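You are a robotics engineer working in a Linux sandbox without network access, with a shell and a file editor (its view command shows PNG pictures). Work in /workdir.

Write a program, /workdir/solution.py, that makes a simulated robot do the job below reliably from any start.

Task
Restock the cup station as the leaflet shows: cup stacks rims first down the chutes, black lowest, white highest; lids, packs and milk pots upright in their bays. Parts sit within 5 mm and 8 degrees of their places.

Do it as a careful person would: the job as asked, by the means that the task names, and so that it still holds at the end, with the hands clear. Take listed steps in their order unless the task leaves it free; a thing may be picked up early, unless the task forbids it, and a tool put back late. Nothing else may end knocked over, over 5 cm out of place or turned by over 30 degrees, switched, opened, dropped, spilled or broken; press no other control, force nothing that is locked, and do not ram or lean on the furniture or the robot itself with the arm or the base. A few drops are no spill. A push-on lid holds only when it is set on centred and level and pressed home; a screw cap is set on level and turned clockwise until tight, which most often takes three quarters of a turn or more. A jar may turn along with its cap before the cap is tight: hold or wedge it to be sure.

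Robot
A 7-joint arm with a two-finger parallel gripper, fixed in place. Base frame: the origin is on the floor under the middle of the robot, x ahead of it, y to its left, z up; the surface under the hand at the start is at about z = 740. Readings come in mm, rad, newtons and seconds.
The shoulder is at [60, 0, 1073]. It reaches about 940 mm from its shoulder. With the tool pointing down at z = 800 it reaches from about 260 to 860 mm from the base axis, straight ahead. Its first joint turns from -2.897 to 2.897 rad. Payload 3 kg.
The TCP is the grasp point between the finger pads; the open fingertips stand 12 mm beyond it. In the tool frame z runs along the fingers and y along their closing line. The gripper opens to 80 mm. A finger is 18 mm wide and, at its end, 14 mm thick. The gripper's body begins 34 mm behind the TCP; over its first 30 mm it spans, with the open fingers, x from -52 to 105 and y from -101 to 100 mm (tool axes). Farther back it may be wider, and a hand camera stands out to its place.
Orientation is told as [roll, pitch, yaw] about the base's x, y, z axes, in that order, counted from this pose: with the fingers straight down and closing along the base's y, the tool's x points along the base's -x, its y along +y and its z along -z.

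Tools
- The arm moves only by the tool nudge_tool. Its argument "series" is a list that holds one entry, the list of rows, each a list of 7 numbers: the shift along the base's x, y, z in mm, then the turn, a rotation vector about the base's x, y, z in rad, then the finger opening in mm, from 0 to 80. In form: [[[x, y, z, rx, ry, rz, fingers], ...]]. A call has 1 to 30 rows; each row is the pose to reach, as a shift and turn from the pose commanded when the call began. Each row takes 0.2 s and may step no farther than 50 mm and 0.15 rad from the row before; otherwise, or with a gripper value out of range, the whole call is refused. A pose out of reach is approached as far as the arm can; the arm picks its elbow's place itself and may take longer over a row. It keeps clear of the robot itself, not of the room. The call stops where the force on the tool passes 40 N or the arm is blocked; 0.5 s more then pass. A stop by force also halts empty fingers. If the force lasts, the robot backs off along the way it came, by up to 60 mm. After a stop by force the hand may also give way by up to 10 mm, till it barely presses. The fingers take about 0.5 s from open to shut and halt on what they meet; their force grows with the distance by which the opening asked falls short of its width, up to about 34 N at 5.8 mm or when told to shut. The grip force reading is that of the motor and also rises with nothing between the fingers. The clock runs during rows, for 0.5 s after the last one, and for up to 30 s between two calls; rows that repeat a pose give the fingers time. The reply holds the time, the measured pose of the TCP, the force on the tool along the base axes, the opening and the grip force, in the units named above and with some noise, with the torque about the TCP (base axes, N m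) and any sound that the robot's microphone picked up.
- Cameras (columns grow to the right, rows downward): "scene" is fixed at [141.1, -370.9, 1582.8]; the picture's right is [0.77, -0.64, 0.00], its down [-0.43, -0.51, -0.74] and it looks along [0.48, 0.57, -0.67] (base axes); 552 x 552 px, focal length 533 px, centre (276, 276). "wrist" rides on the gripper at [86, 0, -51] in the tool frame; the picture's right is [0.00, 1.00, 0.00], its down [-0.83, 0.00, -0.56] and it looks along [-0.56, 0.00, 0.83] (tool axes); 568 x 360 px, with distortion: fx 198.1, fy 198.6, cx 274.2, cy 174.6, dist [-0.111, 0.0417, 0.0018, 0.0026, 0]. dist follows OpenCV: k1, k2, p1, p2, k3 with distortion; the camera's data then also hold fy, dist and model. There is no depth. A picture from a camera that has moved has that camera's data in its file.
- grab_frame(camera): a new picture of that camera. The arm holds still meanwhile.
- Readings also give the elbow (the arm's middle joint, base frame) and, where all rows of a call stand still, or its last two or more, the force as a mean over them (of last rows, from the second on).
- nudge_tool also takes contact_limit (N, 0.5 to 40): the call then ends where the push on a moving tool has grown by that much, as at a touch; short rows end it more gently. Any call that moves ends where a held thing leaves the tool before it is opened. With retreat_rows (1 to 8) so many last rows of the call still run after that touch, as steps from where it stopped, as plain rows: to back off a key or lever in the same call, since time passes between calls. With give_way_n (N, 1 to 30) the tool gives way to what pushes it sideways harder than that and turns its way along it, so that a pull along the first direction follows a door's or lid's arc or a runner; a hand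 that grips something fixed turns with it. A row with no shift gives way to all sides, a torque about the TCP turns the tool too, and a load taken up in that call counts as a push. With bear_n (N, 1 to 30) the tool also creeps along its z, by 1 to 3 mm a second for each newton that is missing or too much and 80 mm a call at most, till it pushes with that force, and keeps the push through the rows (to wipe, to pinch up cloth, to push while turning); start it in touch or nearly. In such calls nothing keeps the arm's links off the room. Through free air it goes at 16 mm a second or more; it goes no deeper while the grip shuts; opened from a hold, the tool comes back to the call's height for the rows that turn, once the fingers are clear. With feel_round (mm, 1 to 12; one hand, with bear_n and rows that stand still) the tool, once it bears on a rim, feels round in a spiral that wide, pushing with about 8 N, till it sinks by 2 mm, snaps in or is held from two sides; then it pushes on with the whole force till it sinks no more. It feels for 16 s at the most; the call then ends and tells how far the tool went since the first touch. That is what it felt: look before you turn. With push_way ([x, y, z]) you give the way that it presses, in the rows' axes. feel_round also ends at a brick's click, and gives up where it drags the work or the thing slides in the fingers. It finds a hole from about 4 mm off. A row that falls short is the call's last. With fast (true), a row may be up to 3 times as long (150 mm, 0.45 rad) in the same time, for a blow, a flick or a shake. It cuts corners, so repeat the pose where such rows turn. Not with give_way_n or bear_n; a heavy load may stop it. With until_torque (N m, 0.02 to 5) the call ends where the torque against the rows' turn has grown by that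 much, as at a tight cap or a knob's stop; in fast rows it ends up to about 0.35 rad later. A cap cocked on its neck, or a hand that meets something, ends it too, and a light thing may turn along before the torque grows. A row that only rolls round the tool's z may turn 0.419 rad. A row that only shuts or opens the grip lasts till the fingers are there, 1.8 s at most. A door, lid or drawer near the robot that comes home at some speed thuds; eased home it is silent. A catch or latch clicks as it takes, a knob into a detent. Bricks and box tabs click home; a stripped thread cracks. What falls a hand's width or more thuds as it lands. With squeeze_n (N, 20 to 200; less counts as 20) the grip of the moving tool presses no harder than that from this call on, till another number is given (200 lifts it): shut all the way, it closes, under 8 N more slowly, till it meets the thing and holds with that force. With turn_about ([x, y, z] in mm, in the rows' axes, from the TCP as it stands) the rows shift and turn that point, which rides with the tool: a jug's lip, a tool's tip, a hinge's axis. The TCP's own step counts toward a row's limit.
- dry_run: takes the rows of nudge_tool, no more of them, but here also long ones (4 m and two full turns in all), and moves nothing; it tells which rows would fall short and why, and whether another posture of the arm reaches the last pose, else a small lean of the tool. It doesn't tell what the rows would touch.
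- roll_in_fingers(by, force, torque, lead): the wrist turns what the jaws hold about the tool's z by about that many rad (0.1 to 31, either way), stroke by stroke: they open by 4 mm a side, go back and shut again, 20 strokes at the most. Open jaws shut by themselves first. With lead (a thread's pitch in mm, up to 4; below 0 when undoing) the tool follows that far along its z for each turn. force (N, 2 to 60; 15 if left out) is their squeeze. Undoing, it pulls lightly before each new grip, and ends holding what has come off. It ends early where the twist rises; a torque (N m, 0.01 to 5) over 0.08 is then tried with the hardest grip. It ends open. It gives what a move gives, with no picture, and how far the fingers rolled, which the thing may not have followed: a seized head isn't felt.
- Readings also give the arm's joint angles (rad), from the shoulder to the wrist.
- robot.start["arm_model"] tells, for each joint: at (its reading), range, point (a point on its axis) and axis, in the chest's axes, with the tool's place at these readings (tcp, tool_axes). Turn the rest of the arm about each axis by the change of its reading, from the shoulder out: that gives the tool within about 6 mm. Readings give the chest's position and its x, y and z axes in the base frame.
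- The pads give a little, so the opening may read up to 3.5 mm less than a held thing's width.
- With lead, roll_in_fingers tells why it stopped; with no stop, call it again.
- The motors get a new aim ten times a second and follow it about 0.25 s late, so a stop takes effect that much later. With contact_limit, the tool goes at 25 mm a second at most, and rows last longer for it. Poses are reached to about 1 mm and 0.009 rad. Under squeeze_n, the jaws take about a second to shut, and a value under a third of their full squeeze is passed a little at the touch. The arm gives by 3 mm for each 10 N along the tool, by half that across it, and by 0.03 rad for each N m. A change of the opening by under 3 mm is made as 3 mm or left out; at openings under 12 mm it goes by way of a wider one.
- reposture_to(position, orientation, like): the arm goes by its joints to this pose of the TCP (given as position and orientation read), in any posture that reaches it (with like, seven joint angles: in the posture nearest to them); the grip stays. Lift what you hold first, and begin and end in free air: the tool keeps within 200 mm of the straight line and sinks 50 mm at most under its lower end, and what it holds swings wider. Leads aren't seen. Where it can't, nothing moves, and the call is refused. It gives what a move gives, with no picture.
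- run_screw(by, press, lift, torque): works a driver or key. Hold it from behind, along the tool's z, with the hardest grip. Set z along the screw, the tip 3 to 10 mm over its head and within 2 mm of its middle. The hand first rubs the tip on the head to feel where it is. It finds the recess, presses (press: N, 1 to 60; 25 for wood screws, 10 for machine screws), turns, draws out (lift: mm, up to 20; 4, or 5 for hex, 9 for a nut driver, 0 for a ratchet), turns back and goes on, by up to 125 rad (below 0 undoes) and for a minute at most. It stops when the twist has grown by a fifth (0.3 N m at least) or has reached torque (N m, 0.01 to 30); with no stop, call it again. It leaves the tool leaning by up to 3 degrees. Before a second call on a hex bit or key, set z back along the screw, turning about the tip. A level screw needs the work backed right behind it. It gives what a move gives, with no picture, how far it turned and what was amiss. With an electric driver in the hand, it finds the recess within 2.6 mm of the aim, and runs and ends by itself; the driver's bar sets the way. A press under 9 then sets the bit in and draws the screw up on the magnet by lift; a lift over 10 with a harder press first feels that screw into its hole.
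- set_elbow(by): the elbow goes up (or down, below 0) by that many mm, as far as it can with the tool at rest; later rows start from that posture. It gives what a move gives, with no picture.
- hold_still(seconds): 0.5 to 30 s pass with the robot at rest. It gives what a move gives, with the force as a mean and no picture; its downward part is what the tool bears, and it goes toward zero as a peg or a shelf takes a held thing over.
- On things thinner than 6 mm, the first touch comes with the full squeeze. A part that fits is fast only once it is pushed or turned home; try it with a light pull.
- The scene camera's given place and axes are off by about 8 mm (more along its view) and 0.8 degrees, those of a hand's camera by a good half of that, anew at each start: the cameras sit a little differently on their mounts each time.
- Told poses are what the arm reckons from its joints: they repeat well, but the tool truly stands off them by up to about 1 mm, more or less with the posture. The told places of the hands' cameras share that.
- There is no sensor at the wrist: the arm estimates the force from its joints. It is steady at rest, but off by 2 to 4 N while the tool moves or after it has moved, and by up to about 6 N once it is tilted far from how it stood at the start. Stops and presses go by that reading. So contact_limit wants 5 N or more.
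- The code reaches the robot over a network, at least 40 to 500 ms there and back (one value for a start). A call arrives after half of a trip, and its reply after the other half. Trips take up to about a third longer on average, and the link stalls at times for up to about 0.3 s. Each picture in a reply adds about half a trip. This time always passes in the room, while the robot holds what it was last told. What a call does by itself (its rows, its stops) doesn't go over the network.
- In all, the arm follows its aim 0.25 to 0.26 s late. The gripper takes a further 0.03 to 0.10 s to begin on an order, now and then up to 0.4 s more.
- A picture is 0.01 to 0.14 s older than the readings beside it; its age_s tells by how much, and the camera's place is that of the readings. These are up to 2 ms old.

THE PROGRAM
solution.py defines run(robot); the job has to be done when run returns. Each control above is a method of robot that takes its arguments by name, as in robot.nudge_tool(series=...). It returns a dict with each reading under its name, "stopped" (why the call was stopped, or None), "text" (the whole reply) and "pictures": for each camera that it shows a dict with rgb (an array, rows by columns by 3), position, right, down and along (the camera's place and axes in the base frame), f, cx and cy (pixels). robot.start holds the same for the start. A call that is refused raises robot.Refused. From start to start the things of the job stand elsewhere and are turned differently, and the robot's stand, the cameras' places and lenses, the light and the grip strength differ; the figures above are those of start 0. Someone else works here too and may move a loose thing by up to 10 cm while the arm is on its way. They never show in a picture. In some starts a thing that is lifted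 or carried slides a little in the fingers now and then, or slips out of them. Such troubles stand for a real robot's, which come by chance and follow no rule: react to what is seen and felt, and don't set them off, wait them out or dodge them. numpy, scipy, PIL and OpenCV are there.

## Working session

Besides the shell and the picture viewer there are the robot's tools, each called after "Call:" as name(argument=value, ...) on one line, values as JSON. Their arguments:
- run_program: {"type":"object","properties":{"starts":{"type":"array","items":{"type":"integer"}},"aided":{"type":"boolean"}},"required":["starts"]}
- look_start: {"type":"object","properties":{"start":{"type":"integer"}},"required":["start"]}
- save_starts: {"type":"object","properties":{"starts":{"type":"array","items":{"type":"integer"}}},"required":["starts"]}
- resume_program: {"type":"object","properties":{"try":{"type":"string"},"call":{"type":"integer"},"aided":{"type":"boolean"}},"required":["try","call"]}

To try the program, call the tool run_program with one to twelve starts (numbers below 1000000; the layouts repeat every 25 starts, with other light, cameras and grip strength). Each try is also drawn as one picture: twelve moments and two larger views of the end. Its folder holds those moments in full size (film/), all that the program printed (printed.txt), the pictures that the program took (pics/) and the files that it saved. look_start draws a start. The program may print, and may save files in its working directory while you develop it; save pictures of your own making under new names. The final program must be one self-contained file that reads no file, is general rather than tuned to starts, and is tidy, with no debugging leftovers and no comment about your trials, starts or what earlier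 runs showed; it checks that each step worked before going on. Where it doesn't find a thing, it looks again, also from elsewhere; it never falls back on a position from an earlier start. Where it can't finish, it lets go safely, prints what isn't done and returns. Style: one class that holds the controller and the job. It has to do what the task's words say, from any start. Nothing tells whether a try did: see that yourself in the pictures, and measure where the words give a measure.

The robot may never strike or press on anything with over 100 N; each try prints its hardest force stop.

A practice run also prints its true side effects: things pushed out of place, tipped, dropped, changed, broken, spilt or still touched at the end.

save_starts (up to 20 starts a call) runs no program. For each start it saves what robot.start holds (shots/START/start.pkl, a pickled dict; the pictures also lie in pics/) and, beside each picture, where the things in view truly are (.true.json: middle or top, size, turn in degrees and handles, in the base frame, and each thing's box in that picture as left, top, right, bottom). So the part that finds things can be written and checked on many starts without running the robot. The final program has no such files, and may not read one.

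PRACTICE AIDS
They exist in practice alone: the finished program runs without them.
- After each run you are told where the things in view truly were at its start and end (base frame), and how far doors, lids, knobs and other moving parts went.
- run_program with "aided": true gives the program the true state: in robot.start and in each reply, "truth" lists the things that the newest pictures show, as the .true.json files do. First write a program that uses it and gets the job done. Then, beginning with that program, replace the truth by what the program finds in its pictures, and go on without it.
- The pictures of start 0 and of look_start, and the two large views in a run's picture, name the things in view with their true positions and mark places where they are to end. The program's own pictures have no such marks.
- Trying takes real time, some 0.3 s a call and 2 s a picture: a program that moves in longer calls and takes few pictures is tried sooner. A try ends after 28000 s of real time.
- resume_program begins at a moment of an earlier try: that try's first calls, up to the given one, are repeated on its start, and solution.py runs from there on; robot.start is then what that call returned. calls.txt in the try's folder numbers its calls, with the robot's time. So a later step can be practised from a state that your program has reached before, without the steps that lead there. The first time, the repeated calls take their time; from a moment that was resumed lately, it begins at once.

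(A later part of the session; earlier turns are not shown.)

```bash
cd /workdir; cat src/f_station.py src/g_parts.py
```

```text
    # ----- finding the station -----

    def guess_station(self, views):
        """The likeliest poses of the dark station on the light table, best first."""
        step = 8
        xs, ys = np.arange(-200, 1200, step), np.arange(-1100, 1100, step)
        both = (-185, -175, -165, 165, 175, 185)
        layers = ((0, 0.7, lattice(range(-220, 221, 10), (-135, -125), [0])),
                  (0, 0.3, lattice((-235, 235), range(-120, 0, 10), [0])),
                  (PLATE_TOP, 0.7, lattice(range(-95, 96, 10), (-95, -85, -75), [0])),
                  (PLATE_TOP, -0.4, lattice(range(-95, 96, 10), (-45, -25, -5), [0])),
                  (PLATE_TOP, -0.4, lattice((-135, -125, 125, 135), range(-95, 0, 10), [0])),
                  (70, -0.3, lattice(range(-95, 96, 10), (20, 35, 50), [0])),
                  (70, -0.4, lattice(both, range(-90, 100, 15), [0])),
                  (150, -0.2, lattice(both, range(0, 100, 15), [0])))
        maps = {z: 0 for z, _, _ in layers}
        for view, z in product(views, maps):
            light = np.minimum(view.grey / np.percentile(view.grey, 90), 0.7) - 0.4
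            light, valid = self.flatten(view, light, self.floor_grid(pose(Z * TABLE), xs, ys, z))
            maps[z] = maps[z] + blur(light * valid, 0.7) / len(views)
        found = []
        for yaw in range(0, 360, 4):
            score = 0
            for z, weight, points in layers:
                kernel = np.zeros((71, 71), np.float32)
                cells = (carry(spin(Z, yaw), points) / step).round().astype(int) + 35
                np.add.at(kernel, (cells[:, 1], cells[:, 0]), weight / len(points))
                score += cv2.filter2D(maps[z], -1, kernel, borderType=cv2.BORDER_CONSTANT)
            facing = (xs * np.sin(yaw * DEG) - ys[:, None] * np.cos(yaw * DEG)) < -200
            _, best, _, (column, row) = cv2.minMaxLoc(score * facing)
            found.append((best, pose((xs[column], ys[row], TABLE)) @ spin(Z, yaw)))
        return sorted(found, key=lambda entry: -entry[0])

    def station_edges(self, view, frame):
        """The edges of the milk plate and its wells, the foot and the towers that are in sight."""
        eye = carry(inv(frame), [self.eye(view)[:3, 3]])[0]
        rims = np.vstack([edge(ring(WELL_RADIUS, 0, 48)[::-1] + well, 1) for well in WELLS])
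        level = np.vstack([rims, edge(PLATE.corners[[1, 5, 7, 3]], 1)])
        facing = (np.cross(level[:, 3:6], Z) * unit(eye - level[:, :3])).sum(1)
        foot = silhouette(FOOT.corners, eye, -1, 8)
        edges = np.vstack([level[np.r_[facing[:len(rims)] > -0.1, facing[len(rims):] < 0]],
                           foot[~hidden(eye, foot[:, :3], [PLATE])]])
        edges = edges[~hidden(eye, edges[:, :3], TOWERS + [PACK_BAYS] + LID_BAYS)]
        for x, side in zip(TOWER_FACES, (-X, X, -X, X)):
            line = edge([(x, y, z) for y, z in TOWER_SIDE], -1, 6, closed=False)
            rim, toward = np.cross(X, line[:, 3:6]), eye - line[:, :3]
            line[:, 3:6] *= np.sign((np.cross(line[:, 3:6], toward) * (rim + side)).sum(1))[:, None]
            grazed = (toward @ side > 0) != ((toward * rim).sum(1) > 0)
            backed = hidden(eye, eye + 4 * (2.5 * (rim + side) - toward), TOWERS + [PACK_BAYS])
            edges = np.vstack([edges, line[grazed & ~backed]])
        return edges[self.in_sight(view, carry(frame, edges[:, :3]), self.part_solids())]

    def seek_station(self, view, span, degrees):
        """The pose near the one believed at which the station's edges fit a picture best."""
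        shifts = np.arange(-span, span + 1, 2.5)
        turns = spin(Z, np.arange(-degrees, degrees + 0.1, 1.25))
        steps = (pose(lattice(shifts, shifts, [0]))[:, None] @ turns).reshape(-1, 4, 4)
        return self.seek([view], lambda *seen: self.station_edges(*seen)[::3], self.station,
                         self.station @ steps)

    def shift_station(self, frame):
        """Takes the station, with all that is in it, to stand level at a new pose."""
        self.station = pose((*frame[:2, 3], TABLE), Z * np.arctan2(frame[1, 0], frame[0, 0]))
        for slot in self.slots:
            if slot.part:
                slot.part.pose = self.station @ slot.seat

    def fit_station(self, views):
        """The station's pose as some pictures show it, and how well it fits."""
        def place(numbers):
            return self.station @ pose(numbers[:3], Z * numbers[3])

        numbers, quality = self.fit(views, self.station_edges, place, (2, 2, 1, 0.01))
        return place(numbers), quality

    def sight_station(self, view):
        """The station's pose by one picture, which has to bear out the one believed."""
        frame, quality = self.fit_station([view])
        if quality < 0.25 or apart(frame, self.station) > 5:
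            self.unsure = True
            raise Setback("the station is not quite where it was")
        return frame

    def locate_station(self):
        """Looks where the station stands now."""
        views = [view for shot in STATION_SHOTS[:3] for view in self.look_at(*shot)]
        for span in (15, 100) if views else []:
            before = self.station
            self.shift_station(self.seek_station(views[0], span, 7.5)[1])
            frame, quality = self.fit_station(views)
            self.shift_station(frame if quality > 0.3 else before)
            if quality > 0.3:
                self.unsure = False
                return
        raise Setback("the station cannot be made out")

    def calibrate(self, views):
        """Finds the station's pose and the error of the camera's mount together."""
        slack = np.array([4, 4, 4, 0.012, 0.012, 0.012, 10, 10, 0.05])
        marks = np.vstack([WELLS, lattice((-170, 170), [-60], [100])])
        start, mount = self.station, self.mount

        def place(numbers):
            self.mount = mount @ pose(numbers[:3], numbers[3:6])
            self.station = start @ pose((*numbers[6:8], 0), Z * numbers[8])
            return self.station

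        def misses(numbers):
            points = carry(place(numbers), marks)
            return np.concatenate([*((self.project(view, points) - seen).ravel()
                                     for view, seen in sightings), numbers / slack])

        rough = np.zeros(9)
        for span in (25, 10):
            sightings = [(view, self.project(view, carry(self.seek_station(view, span, 1.25)[1], marks)))
                         for view in views]
            rough = least_squares(misses, rough, loss="cauchy", f_scale=2, x_scale=slack).x
            place(rough)
        fine, quality = self.fit(views, self.station_edges, lambda numbers: place(rough + numbers), slack)
        place(rough + fine)
        return quality

    def find_shelf(self, views):
        """Places the shelf by its own and the leaflet's edges; tells how well they fit."""
        towers = moved(self.station, TOWERS)

        def model(view, frame):
            eye = carry(inv(frame), [self.eye(view)[:3, 3]])[0]
            board = silhouette(SHELF_BOARD.corners, eye, 0, 12)
            edges = np.vstack([board[~hidden(eye, board[:, :3], SHELF[1:2])], edge(LEAFLET, 1, 12)])
            return edges[self.in_sight(view, carry(frame, edges[:, :3]), towers)]

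        frame = self.station @ pose(Y * 175)
        for xs, ys, yaws in (([0], range(-60, 91, 3), range(-12, 13)), (range(-120, 121, 3), [0], [0]),
                             (range(-4, 5, 2), range(-4, 5, 2), np.arange(-1, 1.1, 0.5))):
            steps = (pose(lattice(xs, ys, [0]))[:, None] @ spin(Z, yaws)).reshape(-1, 4, 4)
            score, frame = self.seek(views, model, frame, frame @ steps)
        self.shelf = moved(frame, SHELF + WALLS)
        return score

    # ----- finding the parts -----

    def furniture(self):
        return moved(self.station, TOWERS + [PACK_BAYS, PLATE] + LID_BAYS) + self.shelf

    def tones(self, view):
        """Lightness and warmth of each pixel, against the table's colour in that picture."""
        if view.tones is None:
            spots = carry(self.station, lattice(range(-600, 601, 30), range(-220, 400, 30), [0]))
            spots = spots[self.in_sight(view, spots, self.furniture() + moved(self.station, [FOOT]))]
            if len(spots) > 15:
                white = np.median(sample(view.smooth, self.project(view, spots)), 0)
            else:
                white = np.percentile(view.smooth, 85, axis=(0, 1))
            colour = view.smooth / np.maximum(white, 30).astype(np.float32)
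            light = colour.mean(2)
            view.tones = np.dstack([light, (colour[..., 0] - colour[..., 2]) / (light + 0.03)])
        return view.tones

    @staticmethod
    def painted(tones, paint):
        return ((tones > paint[::2]) & (tones < paint[1::2])).all(-1)

    def outline(self, part):
        """The edge model of a part among the other things."""
        others = self.furniture() + self.part_solids(part)

        def model(view, frame):
            eye = carry(inv(frame), [self.eye(view)[:3, 3]])[0]
            step = max(1.5, norm(eye - Z * part.kind.height / 2) / 70)
            lines = [(silhouette(body.corners, eye, 0, step), body) for body in part.sort.outlined]
            lines += [(edge(mark, 0, step), None) for mark in part.kind.marks
                      if (eye[2] > mark[0, 2] + 5 if mark[0, 2] else eye[2] < -5)]
            edges = np.vstack([
                line[~hidden(eye, line[:, :3], [body for body in part.kind.bodies if body is not own])]
                for line, own in lines])
            return edges[self.in_sight(view, carry(frame, edges[:, :3]), others)]

        return model

    def colour_share(self, part, frame, patch, paint, views):
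        """The share of a patch of a part at some pose that shows a paint; None if it is not in sight."""
        others = self.furniture() + self.part_solids(part)
        points, normals, hits = carry(frame, patch[:, :3]), patch[:, 3:] @ frame[:3, :3].T, []
        for view in views:
            slant = (unit(self.eye(view)[:3, 3] - points) * normals).sum(1)
            seen = points[((slant > 0.25) | (slant == 0)) & self.in_sight(view, points, others)]
            hits += list(self.painted(self.pick_pixels(self.tones(view), self.project(view, seen)), paint))
        return np.mean(hits) if len(hits) > 4 else None

    def colour_match(self, part, views):
        """How well a part shows the paints of its sort; it is in doubt while its first patch is hidden."""
        first, *others = (self.colour_share(part, part.pose, *patch, views) for patch in part.sort.patches)
        return min(share for share in (0.4 if first is None else first, *others) if share is not None)

    def best_views(self, part, views, count=4):
        """The pictures that show most of a part from nearest."""
        model = self.outline(part)
        middle = carry(part.pose, [Z * part.kind.height / 2])
        near = [view for view in views if self.in_sight(view, middle, [])[0]]
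        sizes = [len(model(view, part.pose)) for view in near]
        return [near[k] for k in np.argsort(sizes)[::-1][:count] if sizes[k] > 12]

    def likeness(self, part, views, quality):
        """How well a part's edges and colours fit the pictures, given the quality of its last fit."""
        edges = 0.55 * self.seek(views, self.outline(part), part.pose, part.pose[None])[0] + 0.6 * quality
        witnesses = min(1, 0.7 * len(views))
        return edges * witnesses * min(1, 0.2 + self.colour_match(part, views)) * self.room_for(part)

    def refine(self, part, views):
        """Shifts and turns a part on the table till it fits the pictures; tells how well."""
        start = part.pose

        def place(numbers):
            frame = pose(turn=Z * numbers[2]) @ start
            frame[:3, 3] = start[:3, 3] + (*numbers[:2], 0)
            return frame

        slack = (5, 5, 1e-6 if part.kind.disc and abs(start[2, 2]) > 0.95 else 0.15)
        numbers, quality = self.fit(views, self.outline(part), place, slack, (3, 2, 1.5))
        part.pose = place(numbers)
        return quality

    def peaks(self, views, z, solids, measure, least):
        """The places on the table over which a measure peaks, taken where pictures fall on a level plane."""
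        grid = self.floor_grid(self.station, np.arange(-640, 640, 2.0), np.arange(-330, 420, 2.0), z)
        coarse, total, weights = grid[2::5, 2::5], 0, 0.4
        for view in views:
            eye = self.eye(view)[:3, 3]
            flat, valid = self.flatten(view, np.dstack([view.smooth, self.filled(view)]), grid)
            free = ~hidden(eye, coarse.reshape(-1, 3), solids).reshape(coarse.shape[:2])
            steep = free * unit(eye - coarse)[..., 2].clip(0) ** 3
            weight = cv2.erode(cv2.resize(steep, valid.shape[::-1]) * valid, np.ones((9, 9)))
            down, across = np.gradient(flat[..., :3], axis=(0, 1))
            slopes = (across + 1j * down) * (weight > 0)[..., None]
            power = (np.abs(slopes) ** 2).sum(2) + (view.grain / 1.5) ** 2
            total = total + weight * measure((slopes ** 2).sum(2) / power, flat[..., 3])
            weights = weights + weight
        score = blur(total / weights, 0.8)
        found = (score == cv2.dilate(score, np.ones((21, 21)))) & (score > least)
        spots = (grid[found] - z * Z)[np.argsort(-score[found])]
        return spots[clearance(spots[:, None] + 3 * Z, moved(self.station, [FOOT]) + self.part_solids(), 10) > 8]

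    def filled(self, view):
        """Where a picture shows the colour of a pack's filling."""
        return np.any([self.painted(self.tones(view), paint) for paint in (WOOD, GOLD, NAVY)], 0)

    def hints(self, kind, views):
        """Places where a part of some kind may stand, by its round top or its filling's colour."""
        radius, z = kind.disc or (0, 75)
        offsets = np.arange(-16, 17) * 2.0
        spokes = offsets + 1j * offsets[:, None]
        kernel = np.exp(-((np.abs(spokes) - radius) / 1.8) ** 2)
        kernel = kernel / kernel.sum() * np.exp(2j * np.angle(spokes))

        def measure(edges, filled):
            if kind.disc:
                return cv2.filter2D(edges.real, -1, kernel.real) + cv2.filter2D(edges.imag, -1, kernel.imag)
            return blur(filled, 5) - 0.5 * blur(filled, 16)

        return self.peaks(views, z, self.furniture(), measure, 0.13)

    def odd_spots(self, views):
        """Places where edges run in all directions although no known thing is there."""
        def measure(edges, _):
            return blur(np.abs(edges), 11) - np.hypot(blur(edges.real, 11), blur(edges.imag, 11))

        return self.peaks(views, 20, self.furniture() + self.part_solids(), measure, 0.03)

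    def room_for(self, part):
        """Whether an account of a part leaves room for the things that are known."""
        points = carry(part.pose, np.vstack([part.kind.points, part.kind.height / 2 * Z]))[None]
        return clearance(points, moved(self.station, STATION) + self.shelf + self.part_solids(), 1)[0] > -4.5

    def classify(self, part, sorts, views):
        """Gives a part the sort whose colours it shows best; tells how well."""
        matches = []
        for part.sort in sorts:
            matches.append(self.colour_match(part, views))
        part.sort = sorts[np.argmax(matches)]
        return max(matches)

    def examine(self, sorts, rest, spot, span, views):
        """The best account of a part of one of some like sorts that rests in some way near a spot."""
        part = Record(kind=sorts[0].kind, sort=sorts[0], pose=pose(spot) @ rest, slot=None, hemmed=None,
                      distinct=0.3, score=0)
        near = self.best_views(part, views)
        if not near or span < 20 and self.classify(part, sorts, near) < 0.15:
            return part
        model, steps = self.outline(part), range(-span, span + 1, 3)
        shifts = pose(lattice(steps, steps, [0]))
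        yaws = range(0, 360 if abs(rest[2, 2]) < 0.95 else 1 if part.kind.disc else 180, 10)
        trials = [self.seek(near, model, frame, shifts @ frame) for frame in pose(spot) @ spin(Z, yaws) @ rest]
        accounts = []
        for _, frame in sorted(trials, key=lambda trial: -trial[0])[:1 + len(trials) // 8]:
            accounts.append(account := copy(part))
            account.pose = frame
            near = self.best_views(account, views) if span > 20 else near
            self.classify(account, sorts, near)
            account.score = self.likeness(account, near, self.refine(account, near))
        best = max(accounts, key=lambda account: account.score)
        return self.tip(best, self.best_views(best, views)) if span > 20 and best.score > 0.15 else best

    def tip(self, part, views):
        """An account of a part that may rest on something, if that is plainly better than the level one."""
        middle, tipped = pose(carry(part.pose, [Z * part.kind.height / 2])[0]), copy(part)

        def place(numbers):
            return middle @ pose(numbers[:3], numbers[3:]) @ inv(middle) @ part.pose

        slack = (5, 5, 5, 0.2, 0.2, 0.2)
        numbers, quality = self.fit(views, self.outline(part), place, slack, (4, 3, 2, 1.5, 1.5))
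        tipped.pose = place(numbers)
        lowest = carry(tipped.pose, part.kind.points)[:, 2].min() - TABLE
        tipped.score = self.likeness(tipped, views, quality) * (-4 < lowest < 10)
        return tipped if tipped.score > part.score + 0.08 else part

    def missing(self, sort):
        return sort.count - sum(part.sort is sort for part in self.parts)

    def forget(self, part):
        """Notes that a part has to be looked for."""
        self.parts = [other for other in self.parts if other is not part]
        self.lost.append(part)
        self.scans = 0
        if part.slot:
            part.slot.part = None

    def presence(self, part, view):
        """How well a picture shows a part where it is believed to be; 1 if it cannot tell."""
        model = self.outline(part)
        if norm(self.eye(view)[:3, 3] - part.pose[:3, 3]) > 450 or len(model(view, part.pose)) < 35:
            return 1
        return self.seek([view], model, part.pose, NEARBY @ part.pose)[0]

    def seated(self, part, view):
        """Whether a picture shows a part in its place, by its edges and the colour of its top."""
        score, frame = self.seek([view], self.outline(part), part.pose, part.pose @ NEARBY)
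        top = max(part.sort.patches, key=lambda patch: patch[0][0, 2])
        return score > 0.33 and (self.colour_share(part, frame, *top, [view]) or 0) > 0.4

    def absent(self, view, place):
        """Forgets the loose parts near a pose that a picture does not show, and returns them."""
        gone = [part for part in self.loose() if norm((part.pose - place)[:2, 3]) < 230
                and self.presence(part, view) < part.distinct]
        for part in gone:
            part.distinct -= 0.12
            self.forget(part)
        return gone

    def review(self, view):
        """Checks that the loose parts near the hand are still where they were."""
        if gone := self.absent(view, view.tool):
            raise Setback(f"the {gone[0].sort.name} is not seen where it was")

    def wanted(self):
        """The sorts of which parts are missing, in one list for each kind."""
        groups = [[sort for sort in sorts if self.missing(sort)] for sorts in (CUPS, PACKS, LIDS, [MILK])]
        return list(filter(None, groups))

    def adopt(self, accounts, least=None):
        """Takes the accounts that are sure, or over some score, for true: the best first, and none that clash."""
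        for part in sorted(accounts, key=lambda part: -part.score):
            if part.score > (least or part.kind.sure) and self.missing(part.sort) and self.room_for(part):
                self.parts.append(part)

    def find_parts(self, views):
        """Adds the missing parts that the pictures show: the plainly upright ones, then the others.

        A lid stack looks much the same standing and lying, so both are weighed. A faint
        account is believed only once the whole table has been scanned for a better one.
        """
        accounts = [self.examine(sorts, np.eye(4), spot, 0 if sorts[0].kind.disc else 15, views)
                    for sorts in self.wanted()
                    for spot in self.hints(sorts[0].kind, views)[:6 + sum(map(self.missing, sorts))]]
        accounts += [self.examine([part.sort], LID.rests[1], part.pose[:3, 3], 21, views)
                     for part in accounts if part.kind is LID and part.score > LIKENESS]
        self.adopt(accounts)
        for spot in self.odd_spots(views)[:3 + sum(map(self.missing, SORTS))] if self.wanted() else []:
            accounts += [self.examine(sorts, rest, spot, max(21, int(0.4 * sorts[0].kind.height)), views)
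                         for sorts in self.wanted() for rest in sorts[0].kind.rests]
            self.adopt(accounts)
        self.adopt(accounts, LIKENESS + 0.05 * (len(SCAN_TURNS) - self.scans))
```

```bash
cd /workdir; cat src/h_plan.py src/i_hand.py
```

```text
    # ----- planning -----

    @staticmethod
    def grasp(level, lean, skew=0, roll=0):
        """The tool's pose in a part's frame; with a lean over 0 the camera is on top."""
        return (pose(np.multiply.outer(level, Z)) @ spin(Z, skew) @ spin(Y, lean) @ spin(X, roll)
                @ DOWN @ inv(PADS))

    def holds(self, kind):
        """The ways to hold a kind of part for putting it in its place, each with its cost."""
        handling = HANDLING[kind.name]
        return [(abs(lean) / 15 + (level - handling.levels[0]) / 3, inv(self.grasp(level, lean)))
                for level, lean in product(handling.levels, handling.leans)]

    @staticmethod
    def worth(room):
        """What some room round the hand is worth: the first few mm count most."""
        return room + 2 * np.minimum(room - 6, 0)

    def approach(self, part, frames, holds, costs, opening, back, like=None):
        """The best of some ways to bring the hand to a part's pose and away again, or None.

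        The hand comes down from a safe height and covers the last stretch against the
        vector back. Room counts for a way; its cost, strained joints and a posture unlike
        the one given count against it. After setbacks chance has a say, so that a way
        that failed is not taken again and again.
        """
        solids, hand = self.obstacles(part), self.hand_points(opening)
        frames, holds = np.broadcast_arrays(frames, holds)
        costs = costs + np.clip(self.setbacks - 1, 0, 5) * self.random.random(len(frames))
        tools, room = frames @ inv(holds), np.full(len(frames), np.inf)
        for points in (hand[::8], hand):
            rows = np.flatnonzero(room > LEAST_ROOM)
            room[rows] = clearance(carry(tools[rows], points), solids, AMPLE_ROOM)
        rows = np.flatnonzero(room > LEAST_ROOM)
        best = None
        for elbow in (0, 1, -1):
            prices = costs[rows] + 8 * abs(elbow)
            if not len(rows) or best and best.merit > (self.worth(room[rows]) - prices).max() - 1:
                break
            joints, reached = self.postures(tools[rows], elbow)
            strain = self.strain(joints)
            usable = reached & (strain < 1) & (self.arm_room(joints, solids) > LEAST_ROOM)
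            prices += np.abs(joints - (joints if like is None else like)) @ (0, 0, 1.5, 0, 1.5, 0, 0.5)
            hopes = self.worth(room[rows]) - prices - 5 * strain
            for k in [k for k in np.argsort(-hopes) if usable[k]][:20]:
                if best and best.merit > hopes[k] - 1:
                    break
                plan = Record(part=part, frame=frames[rows[k]], hold=holds[rows[k]], opening=opening, back=back)
                if self.lead_away(plan, joints[k], solids):
                    plan.merit -= prices[k]
                    best = plan if not best or plan.merit > best.merit else best
        return best

    def lead_away(self, plan, joints, solids):
        """Completes a plan with the best climb to the safe height; tells whether there is one."""
        tool, kind = plan.frame @ inv(plan.hold), plan.part.kind
        hand = carry(tool, self.hand_points(plan.opening))
        load = carry(plan.frame, kind.points)
        shares, drifts = np.linspace(0, 1, 7), np.array([0, -0.3, 0.5, -0.7, 1, -1.2])
        near = (clearance(hand + np.outer(shares, plan.back)[:, None], solids, AMPLE_ROOM) + shares).min()
        if near < LEAST_ROOM:
            return False
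        sunk = load - SAG * kind.height * plan.frame[:3, 2]
        lowest = min(hand[:, 2].min(), sunk[:, 2].min())
        rises = max(15, TABLE + self.layer() + 18 - lowest - plan.back[2]) + np.arange(0, 100, 15)
        free = clearance(sunk + plan.back + np.outer(rises, Z)[:, None], solids, 15 if kind is PACK else 2)
        rise = rises[free.argmax()]
        climbs = rise * (Z + np.outer(drifts, unit((tool[:3, 3] - self.shoulder) * (1, 1, 0))))
        ways = plan.back + climbs[:, None] * shares[:, None] ** 1.5
        stops = pose(ways[:, ::2]) @ tool
        angles, reached = self.inverse(stops.reshape(-1, 4, 4), joints, 18)
        rooms = np.where(reached, self.arm_room(angles, solids), -1).reshape(-1, 4).min(1)
        strains = np.maximum(self.strain(angles).reshape(-1, 4).max(1), self.strain(joints))
        plan.merit = -np.inf
        for k in np.flatnonzero((rooms > LEAST_ROOM) & (strains < 1)):
            room, cost = min(near, rooms[k]), 5 * strains[k] + abs(drifts[k])
            if self.worth(room) - cost > plan.merit:
                room = min(room, clearance(hand + ways[k, 1:, None], solids, AMPLE_ROOM).min(),
                           clearance(load + ways[k, 1:, None], solids, AMPLE_ROOM).min() + 4)
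                if room > LEAST_ROOM and self.worth(room) - cost > plan.merit:
                    plan.merit, plan.room = self.worth(room) - cost, room
                    plan.high, plan.joints = stops[k, -1], angles[4 * k + 3]
                    plan.swept = np.vstack([hand, load]) + np.vstack([0 * Z, ways[k]])[:, None]
        return plan.merit > -np.inf

    def plan_pick(self, part, hold, like=None):
        """How to take a part from the table so that it is held in some way."""
        turns = spin(Z, HANDLING[part.kind.name].turns)
        return self.approach(part, part.pose @ turns, hold, np.zeros(len(turns)),
                             part.kind.width + PICK_GAP, 50 * Z, like)

    def plan_release(self, part, slot, hold):
        """How to put a part that is held in some way into its place."""
        handling = HANDLING[part.kind.name]
        seat, turns = self.station @ slot.seat, spin(Z, handling.turns)
        frames = np.concatenate([seat @ release @ turns for _, release in handling.releases])
        costs = np.repeat([cost for cost, _ in handling.releases], len(turns)).astype(float)
        camera = (frames @ inv(hold))[:, :3, 0]
        if part.kind is CUP:
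            costs += 2 * (1 + camera @ seat[:3, 1])
        elif part.kind is PACK:
            costs += 1 + camera @ seat[:3, 0] * np.sign(slot.seat[0, 3])
        return self.approach(part, frames, hold, costs, part.kind.width + RELEASE_GAP,
                             seat[:3, 2] * (handling.depth + 12), np.zeros(7))

    def plan_transfer(self, slot, parts):
        """Of some parts, the one that best goes to a place, with the ways to do it; or None."""
        best = None
        for cost, hold in self.holds(slot.sort.kind):
            if best and best.merit > 3 * AMPLE_ROOM - cost - 5:
                continue
            release = self.plan_release(parts[0], slot, hold)
            for part in parts:
                if release and (not best or AMPLE_ROOM + 2 * release.merit - cost > best.merit + 1):
                    pick = self.plan_pick(part, hold, release.joints)
                    merit = pick and pick.merit + 2 * release.merit - cost
                    if pick and (not best or merit > best.merit):
                        best = Record(slot=slot, pick=pick, release=release, merit=merit)
        return best

    def plan_rescue(self, part, leans=STANDING_LEANS, roll=0):
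        """Any way to take a part off the table, be it askew, that lets it be set down better; or None."""
        kind, standing = part.kind, leans is STANDING_LEANS
        levels = (74, 90) if kind is PACK else HANDLING[kind.name].levels if standing else [0.45 * kind.height]
        grips = np.array(list(product(levels, leans, range(0, 360, 10), {roll, -roll})), float)
        if standing:
            grips = grips[carry(self.grasp(*grips.T), PALM_POINTS[::4])[..., 2].min(1) > 8]
        heights, slants, skews, _ = grips.T
        costs, widths = np.abs(slants) / 40 + (heights - levels[0]) / 10, np.full(len(grips), kind.width)
        turns, grips[:, 2] = spin(Z, skews * (kind is not PACK)), skews * (kind is PACK)
        if kind is PACK:
            costs += np.abs((grips[:, 2] + 45) % 90 - 45) / (8 if part.pose[2, 2] > 0.9 else 1)
            widths[np.abs(grips[:, 2] % 180 - 90) < 25] = 25
        plans = [self.approach(part, part.pose @ turns[rows], inv(self.grasp(*grips[rows].T)), costs[rows],
                               width + PICK_GAP, 50 * Z) for width in set(widths) for rows in [widths == width]]
        return max(filter(None, plans), key=lambda plan: plan.merit, default=None)

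    def plan_drag(self, part):
        """How to draw a part that rests flat into the open with the shut fingers on its top, or None."""
        upright = part.pose[2, 2] > 0.9
        if part.kind is not (LID if upright else PACK):
            return None
        body = carry(part.pose, part.kind.points)
        top = np.r_[carry(part.pose, [0.3 * part.kind.height * Z])[0, :2], body[:, 2].max()]
        leans, yaws, _ = lattice((0, 15, -15, 30, -30), range(0, 360, 10), [0]).T
        tools = pose(top + 4 * Z) @ self.grasp(0 * leans, leans, yaws)
        plan = self.approach(part, part.pose, inv(tools) @ part.pose, np.abs(leans) / 10, 0, 50 * Z)
        if not plan:
            return None
        solids, shares, tool = self.obstacles(part)[1:], np.linspace(0, 1, 9)[:, None], plan.frame @ inv(plan.hold)
        hand = carry(tool, self.hand_points(0))
        least = min(LEAST_ROOM, clearance(body[None], solids, 10)[0] - 1)
        ways = np.vstack([ring(length, 0, 24) for length in (50, 90, 130)])
        joints, reached = self.inverse(pose(1.3 * ways) @ tool, plan.joints, 18)
        ways = [way for way in ways[reached & (self.strain(joints) < 1) & (self.arm_room(joints, solids) > 8)]
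                if carry(inv(self.station), [top + way])[0, 1] > -160
                and clearance(body + (shares * way)[:, None], solids, 10).min() > least
                and clearance(hand + (shares * way)[:, None], solids, 10).min() > LEAST_ROOM]
        plan.way = max(ways, default=None, key=lambda way: clearance((body + way)[None], solids, 80)[0]
                       - norm(way) / 10 - self.awkward(top + way))
        return plan if ways else None

    def awkward(self, points):
        """How far points lie from where the arm works best, in cm."""
        return np.abs(norm(points - self.shoulder, axis=-1) - 600) / 10

    def plan_set_down(self, part):
        """How to stand the held part on a free patch of the table, or else to lay it there; or None."""
        spots = carry(self.station, lattice(range(-500, 501, 20), range(-168, 121, 18), [0]))
        taken = moved(self.station, STATION) + moved(self.home, STATION) + self.shelf
        taken += self.part_solids(part) + part.shunned
        if part.kind is not POT:
            taken += moved(self.station, [block((-230, 230), (-400, 0), (0, 100))])
        free = clearance(spots[:, None] + np.outer((5, 20, 80), Z), taken, 110) - part.kind.width / 2
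        costs = self.awkward(spots) / 6 + norm(spots - part.pose[:3, 3], axis=1) / 150 - free / 8
        best = [k for k in np.argsort(costs) if free[k] > 12][:150]
        best = best[::len(best) // 60 + 1]
        for rest in [np.eye(4)] + [part.kind.rests[1] @ spin(Z, side) for side in (0, 180) if part.kind.disc]:
            turns = spin(Z, range(0, 360, 20)) @ rest
            frames = (pose(spots[best])[:, None] @ turns).reshape(-1, 4, 4)
            overhead = clearance(carry(frames, [100 * Z]) + 60 * Z, taken, 80)
            if plan := self.approach(part, frames, part.hold, np.repeat(costs[best], len(turns)) - overhead / 20,
                                     part.gap + PICK_GAP, 50 * Z, self.joints()):
                return plan
        return None

    def loose(self, sort=None):
        """The known parts that lie about on the table, all or those of one sort."""
        return [part for part in self.parts
                if not part.slot and part is not self.held and (sort is None or part.sort is sort)]

    def imagine(self, loose, filled, station):
        """A copy of the controller to plan in, with other loose parts, filled places and station's pose."""
        twin = copy(self)
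        twin.station = station
        twin.parts = loose + [Record(kind=slot.sort.kind, pose=station @ slot.seat) for slot in filled]
        return twin

    def cleared(self, part):
        """A copy of the controller to plan in, in which only one part lies about."""
        return self.imagine([part], [slot for slot in self.slots if slot.part], self.station)

    def in_the_way(self, swept, part=None):
        """The loose parts, but for one, that some moving points come near to, nearest first."""
        others = [other for other in self.loose() if other is not part]
        gaps = [clearance(swept, moved(other.pose, other.kind.solids), 20).min() for other in others]
        return [others[k] for k in np.argsort(gaps) if gaps[k] < 8]

    def plan_clearing(self, parts, depth=2, **manner):
        """How to take away one of some parts, or else one that is in the way of that; or None."""
        plan = next(filter(None, (self.plan_rescue(part, **manner) for part in parts)), None)
        for part in parts if depth else []:
            if not plan and (way := self.cleared(part).plan_rescue(part, **manner)):
                plan = self.plan_clearing(self.in_the_way(way.swept, part), depth - 1, **manner)
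        return plan

    def hindrances(self, slot):
        """The parts that have to be moved so that a place can be filled: those for it, or others."""
        parts, holds = self.loose(slot.sort), [hold for _, hold in self.holds(slot.sort.kind)]
        if any(self.plan_release(parts[0], slot, hold) for hold in holds):
            return parts
        twin = self.cleared(parts[0])
        way = next(filter(None, (twin.plan_release(parts[0], slot, hold) for hold in holds)), None)
        return self.in_the_way(way.swept) if way else []

    def access(self, part, station):
        """The room for taking a part when it is the only one about and the chutes are full."""
        if carry(inv(self.home), [part.pose[:3, 3]])[0, 1] < 40:
            return AMPLE_ROOM
        chutes = [slot for slot in self.slots if slot.sort.kind is CUP]
        plan = self.imagine([part], chutes, station).plan_rescue(part)
        return plan.room if plan else 0

    def hemmed_in(self):
        """The loose parts that stand too close behind the station."""
        for part in self.loose():
            if part.hemmed is None:
                part.hemmed = self.access(part, self.home) < 5
        return [part for part in self.loose() if part.hemmed]

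    def plan_slide(self, part):
        """A pose of the station that frees a part, with the parts in the way of sliding it there."""
        away = -np.sign(carry(inv(self.home), [part.pose[:3, 3]])[0, 0])
        options = []
        for x, y in product((60, 100, 130), (0, -40)):
            goal = self.home @ pose((away * x, y, 0))
            swept = carry(self.home @ pose(np.linspace((0, 0, 0), (away * x, y, 0), 10)), STATION_POINTS)
            blockers = self.in_the_way(swept, part)
            if clearance(swept, self.shelf, 10).min() > 4 and (room := self.access(part, goal)):
                options.append((self.worth(room) - norm((x, y)) / 40 - 3 * len(blockers), goal, blockers))
        return max(options, key=lambda option: option[0], default=(0, None, []))[1:]

    # ----- handling the parts -----

    def sight_grip(self, view):
        """Measures where on the pads the part was caught."""
        part, model = self.held, self.outline(self.held)
        start = view.tool @ part.hold
        offsets = np.outer(np.arange(-3, 3.1, 0.5), np.cross(view.tool[:3, 1], start[:3, 2]))
        found = self.seek([view], model, start, pose(offsets) @ start)[1]
        shift, quality = self.fit([view], model, lambda shift: pose(shift) @ found, (1, 1, 0.02), (3, 2, 1.5))
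        part.pose = pose(shift) @ found if quality > 0.3 else start
        part.hold = part.grip = inv(view.tool) @ part.pose
        return quality

    def sight_load(self, view):
        """Measures how far the held part has slid along its axis and swung round the pads."""
        part, model, pads = self.held, self.outline(self.held), view.tool @ PADS
        kept = view.tool @ part.grip
        if len(model(view, kept)) < 20:
            return 0

        def fitted(start, slack, reaches):
            def place(numbers):
                return pads @ pose(Y * numbers[0], Y * numbers[1]) @ inv(pads) @ start @ pose(Z * numbers[2])

            numbers, quality = self.fit([view], model, place, slack, reaches)
            return quality, place(numbers)

        quality, part.pose = fitted(kept, (0.3, 0.012, 0.25), (2, 1.5))
        slides = np.arange(-6, 0.3 * part.kind.height, 1.5)
        if part.kind.taper:
            slides = (part.gap - self.reading["grip_width"]) / part.kind.taper + np.arange(-4.5, 5, 1.5)
        least, sunk = quality + 0.12, kept @ pose(np.outer(-slides, Z))
        swings = np.arange(-24, 25).reshape(7, 7)
        for turns in swings if part.jolted else swings[3:4]:
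            trials = ((pads @ spin(Y, turns) @ inv(pads))[:, None] @ sunk).reshape(-1, 4, 4)
            score, frame = fitted(self.seek([view], model, kept, trials)[1], (0.3, 0.02, 1), (3, 2, 1.5))
            if score > max(least, quality):
                quality, part.pose = score, frame
                part.grip, part.gap = inv(view.tool) @ frame, self.reading["grip_width"]
        part.hold, part.jolted = inv(view.tool) @ part.pose, False
        return quality

    def press(self, goal, force=7):
        """Moves the tool to a pose unless it meets something; returns how far short it stays."""
        self.glide(goal, touch=force)
        return norm(difference(self.tool(), goal)[0])

    def withdraw(self):
        """Backs out to the safe height by the way that the hand came, letting go of all but a load."""
        if self.opening == 0 and not self.held:
            self.grip(min(80, self.reading["grip_width"] + PICK_GAP))
        while self.way_out:
            self.glide(self.way_out[0])
            del self.way_out[0]
            if self.reading["stopped"]:
                raise Setback("the hand was stopped on its way up")

    def reach(self, plan):
        """Brings the hand close over a loose part; returns the tool's pose for touching it."""
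        part, views = plan.part, []
        grasp = inv(part.pose) @ plan.frame @ inv(plan.hold)
        self.grip(plan.opening)
        self.travel(plan.joints)
        for _ in range(2):
            views.append(self.look())
            self.review(views[-1])
            self.refine(part, views)
            self.way_out = [plan.high]
            self.settle(pose(plan.back) @ part.pose @ grasp)
        self.way_out = [self.tool(), plan.high]
        return part.pose @ grasp

    def take(self, plan):
        """Picks a part off the table; the pads turn it square to them."""
        part, axis = plan.part, plan.hold[:3, 2]
        if self.press(self.reach(plan)) > 3:
            self.forget(part)
            raise Setback(f"the fingers met something on the way to the {part.sort.name}")
        part.gap = self.grip(0)
        if not part.kind.gaps[0] < part.gap < part.kind.gaps[1]:
            self.forget(part)
            raise Setback(f"the {part.sort.name} is not in the fingers")
        part.hold = PADS @ pose(turn=np.cross(axis, unit(axis * (1, 0, 1)))) @ inv(PADS) @ plan.hold
        part.tries, part.shunned, part.jolted, self.held = 0, [], part.pose[2, 2] < 0.9, part
        self.sight_grip(self.look())
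        self.withdraw()
        self.sight_load(self.look())

    def drag(self, plan):
        """Draws a low part over the table with the shut fingers on its top."""
        goal = self.reach(plan)
        self.forget(plan.part)
        if not 1 < self.press(pose(-8 * Z) @ goal) < 18:
            raise Setback(f"the fingers did not come down on the {plan.part.sort.name}")
        self.send(np.outer(np.r_[0, 0, 0, np.linspace(0, 1, 20)], (*plan.way, 0, 0, 0)),
                  bear_n=6, push_way=[0, 0, -1])
        self.way_out = [pose(plan.back) @ self.tool(), pose(plan.way) @ self.way_out[0], *self.way_out]

    def lower(self, plan, target, slack):
        """Brings the held part down as planned and lets go; target(view) tells the pose it is to get."""
        part, back = self.held, pose(plan.back)

        def aim():
            view = self.look()
            self.sight_load(view)
            if apart(part.hold, plan.hold) > 9:
                raise Setback(f"the {part.sort.name} has slid in the fingers")
            return target(view) @ inv(part.hold)

        def descend(goal, slack):
            if self.press(goal, min(7 + part.tries, 12)) > slack:
                part.tries += 1
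                part.shunned += moved(plan.frame, part.kind.solids)
                raise Setback(f"the {part.sort.name} met something on its way down")

        self.travel(plan.joints)
        tool = aim()
        self.way_out = [plan.high]
        descend(back @ tool, 6)
        tool = aim()
        self.settle(back @ tool)
        self.way_out = [back @ tool, plan.high]
        descend(tool, slack)
        part.pose, self.held = self.tool() @ part.hold, None
        self.grip(plan.opening)

    def occupy(self, slot, part):
        part.slot, slot.part, part.pose = slot, part, self.station @ slot.seat
        self.parts = [other for other in self.parts if other is not part] + [part]

    def confirm(self, part):
        """Whether a part is seen in its place, from where the hand is or else from the front."""
        return self.seated(part, self.look()) or any(
            self.seated(part, view) for shot in STATION_SHOTS[:5] for view in self.look_at(*shot))

    def put(self, slot, plan):
        """Puts the held part in its place; each new try aims a little differently."""
        part = self.held
        goal = slot.seat @ PROBES[part.tries] @ inv(self.station @ slot.seat) @ plan.frame
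        self.lower(plan, lambda view: self.sight_station(view) @ goal, 6)
        self.occupy(slot, part)
        self.withdraw()
        if not self.confirm(part):
            self.forget(part)
            raise Setback(f"the {part.sort.name} is not seen in its place")

    def set_down(self):
        """Sets the held part on a free patch of the table, feeling for the table."""
        part, plan = self.held, self.plan_set_down(self.held)
        if not plan:
            raise Setback(f"there is no room to set the {part.sort.name} down")

        def target(view):
            self.review(view)
            return pose(-1.5 * Z) @ plan.frame

        self.lower(plan, target, 6 + SAG * part.kind.height)
        self.forget(part)

    def slide_station(self, goal):
        """Slides the station to a pose, holding it by the wall between two of its empty bays."""
        high = pose(150 * Z) @ DIVIDER
        joints, reached = self.postures((self.station @ high)[None])
        if not reached[0]:
            raise Setback("the station is out of reach")
        self.grip(16)
        self.travel(joints[0])
        self.way_out = [self.tool()]
        self.glide(self.station @ pose(40 * Z) @ DIVIDER)
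        start = self.sight_station(self.look())
        self.settle(start @ pose(25 * Z) @ DIVIDER)
        if self.press(start @ DIVIDER) > 3 or self.grip(0) > 6:
            raise Setback("the fingers did not get hold of the station")
        short = self.press(goal @ DIVIDER, 38)
        self.shift_station(self.tool() @ inv(DIVIDER))
        self.way_out, self.unsure = [self.station @ high], True
        if short > 15:
            raise Setback("the station does not slide all the way")
```

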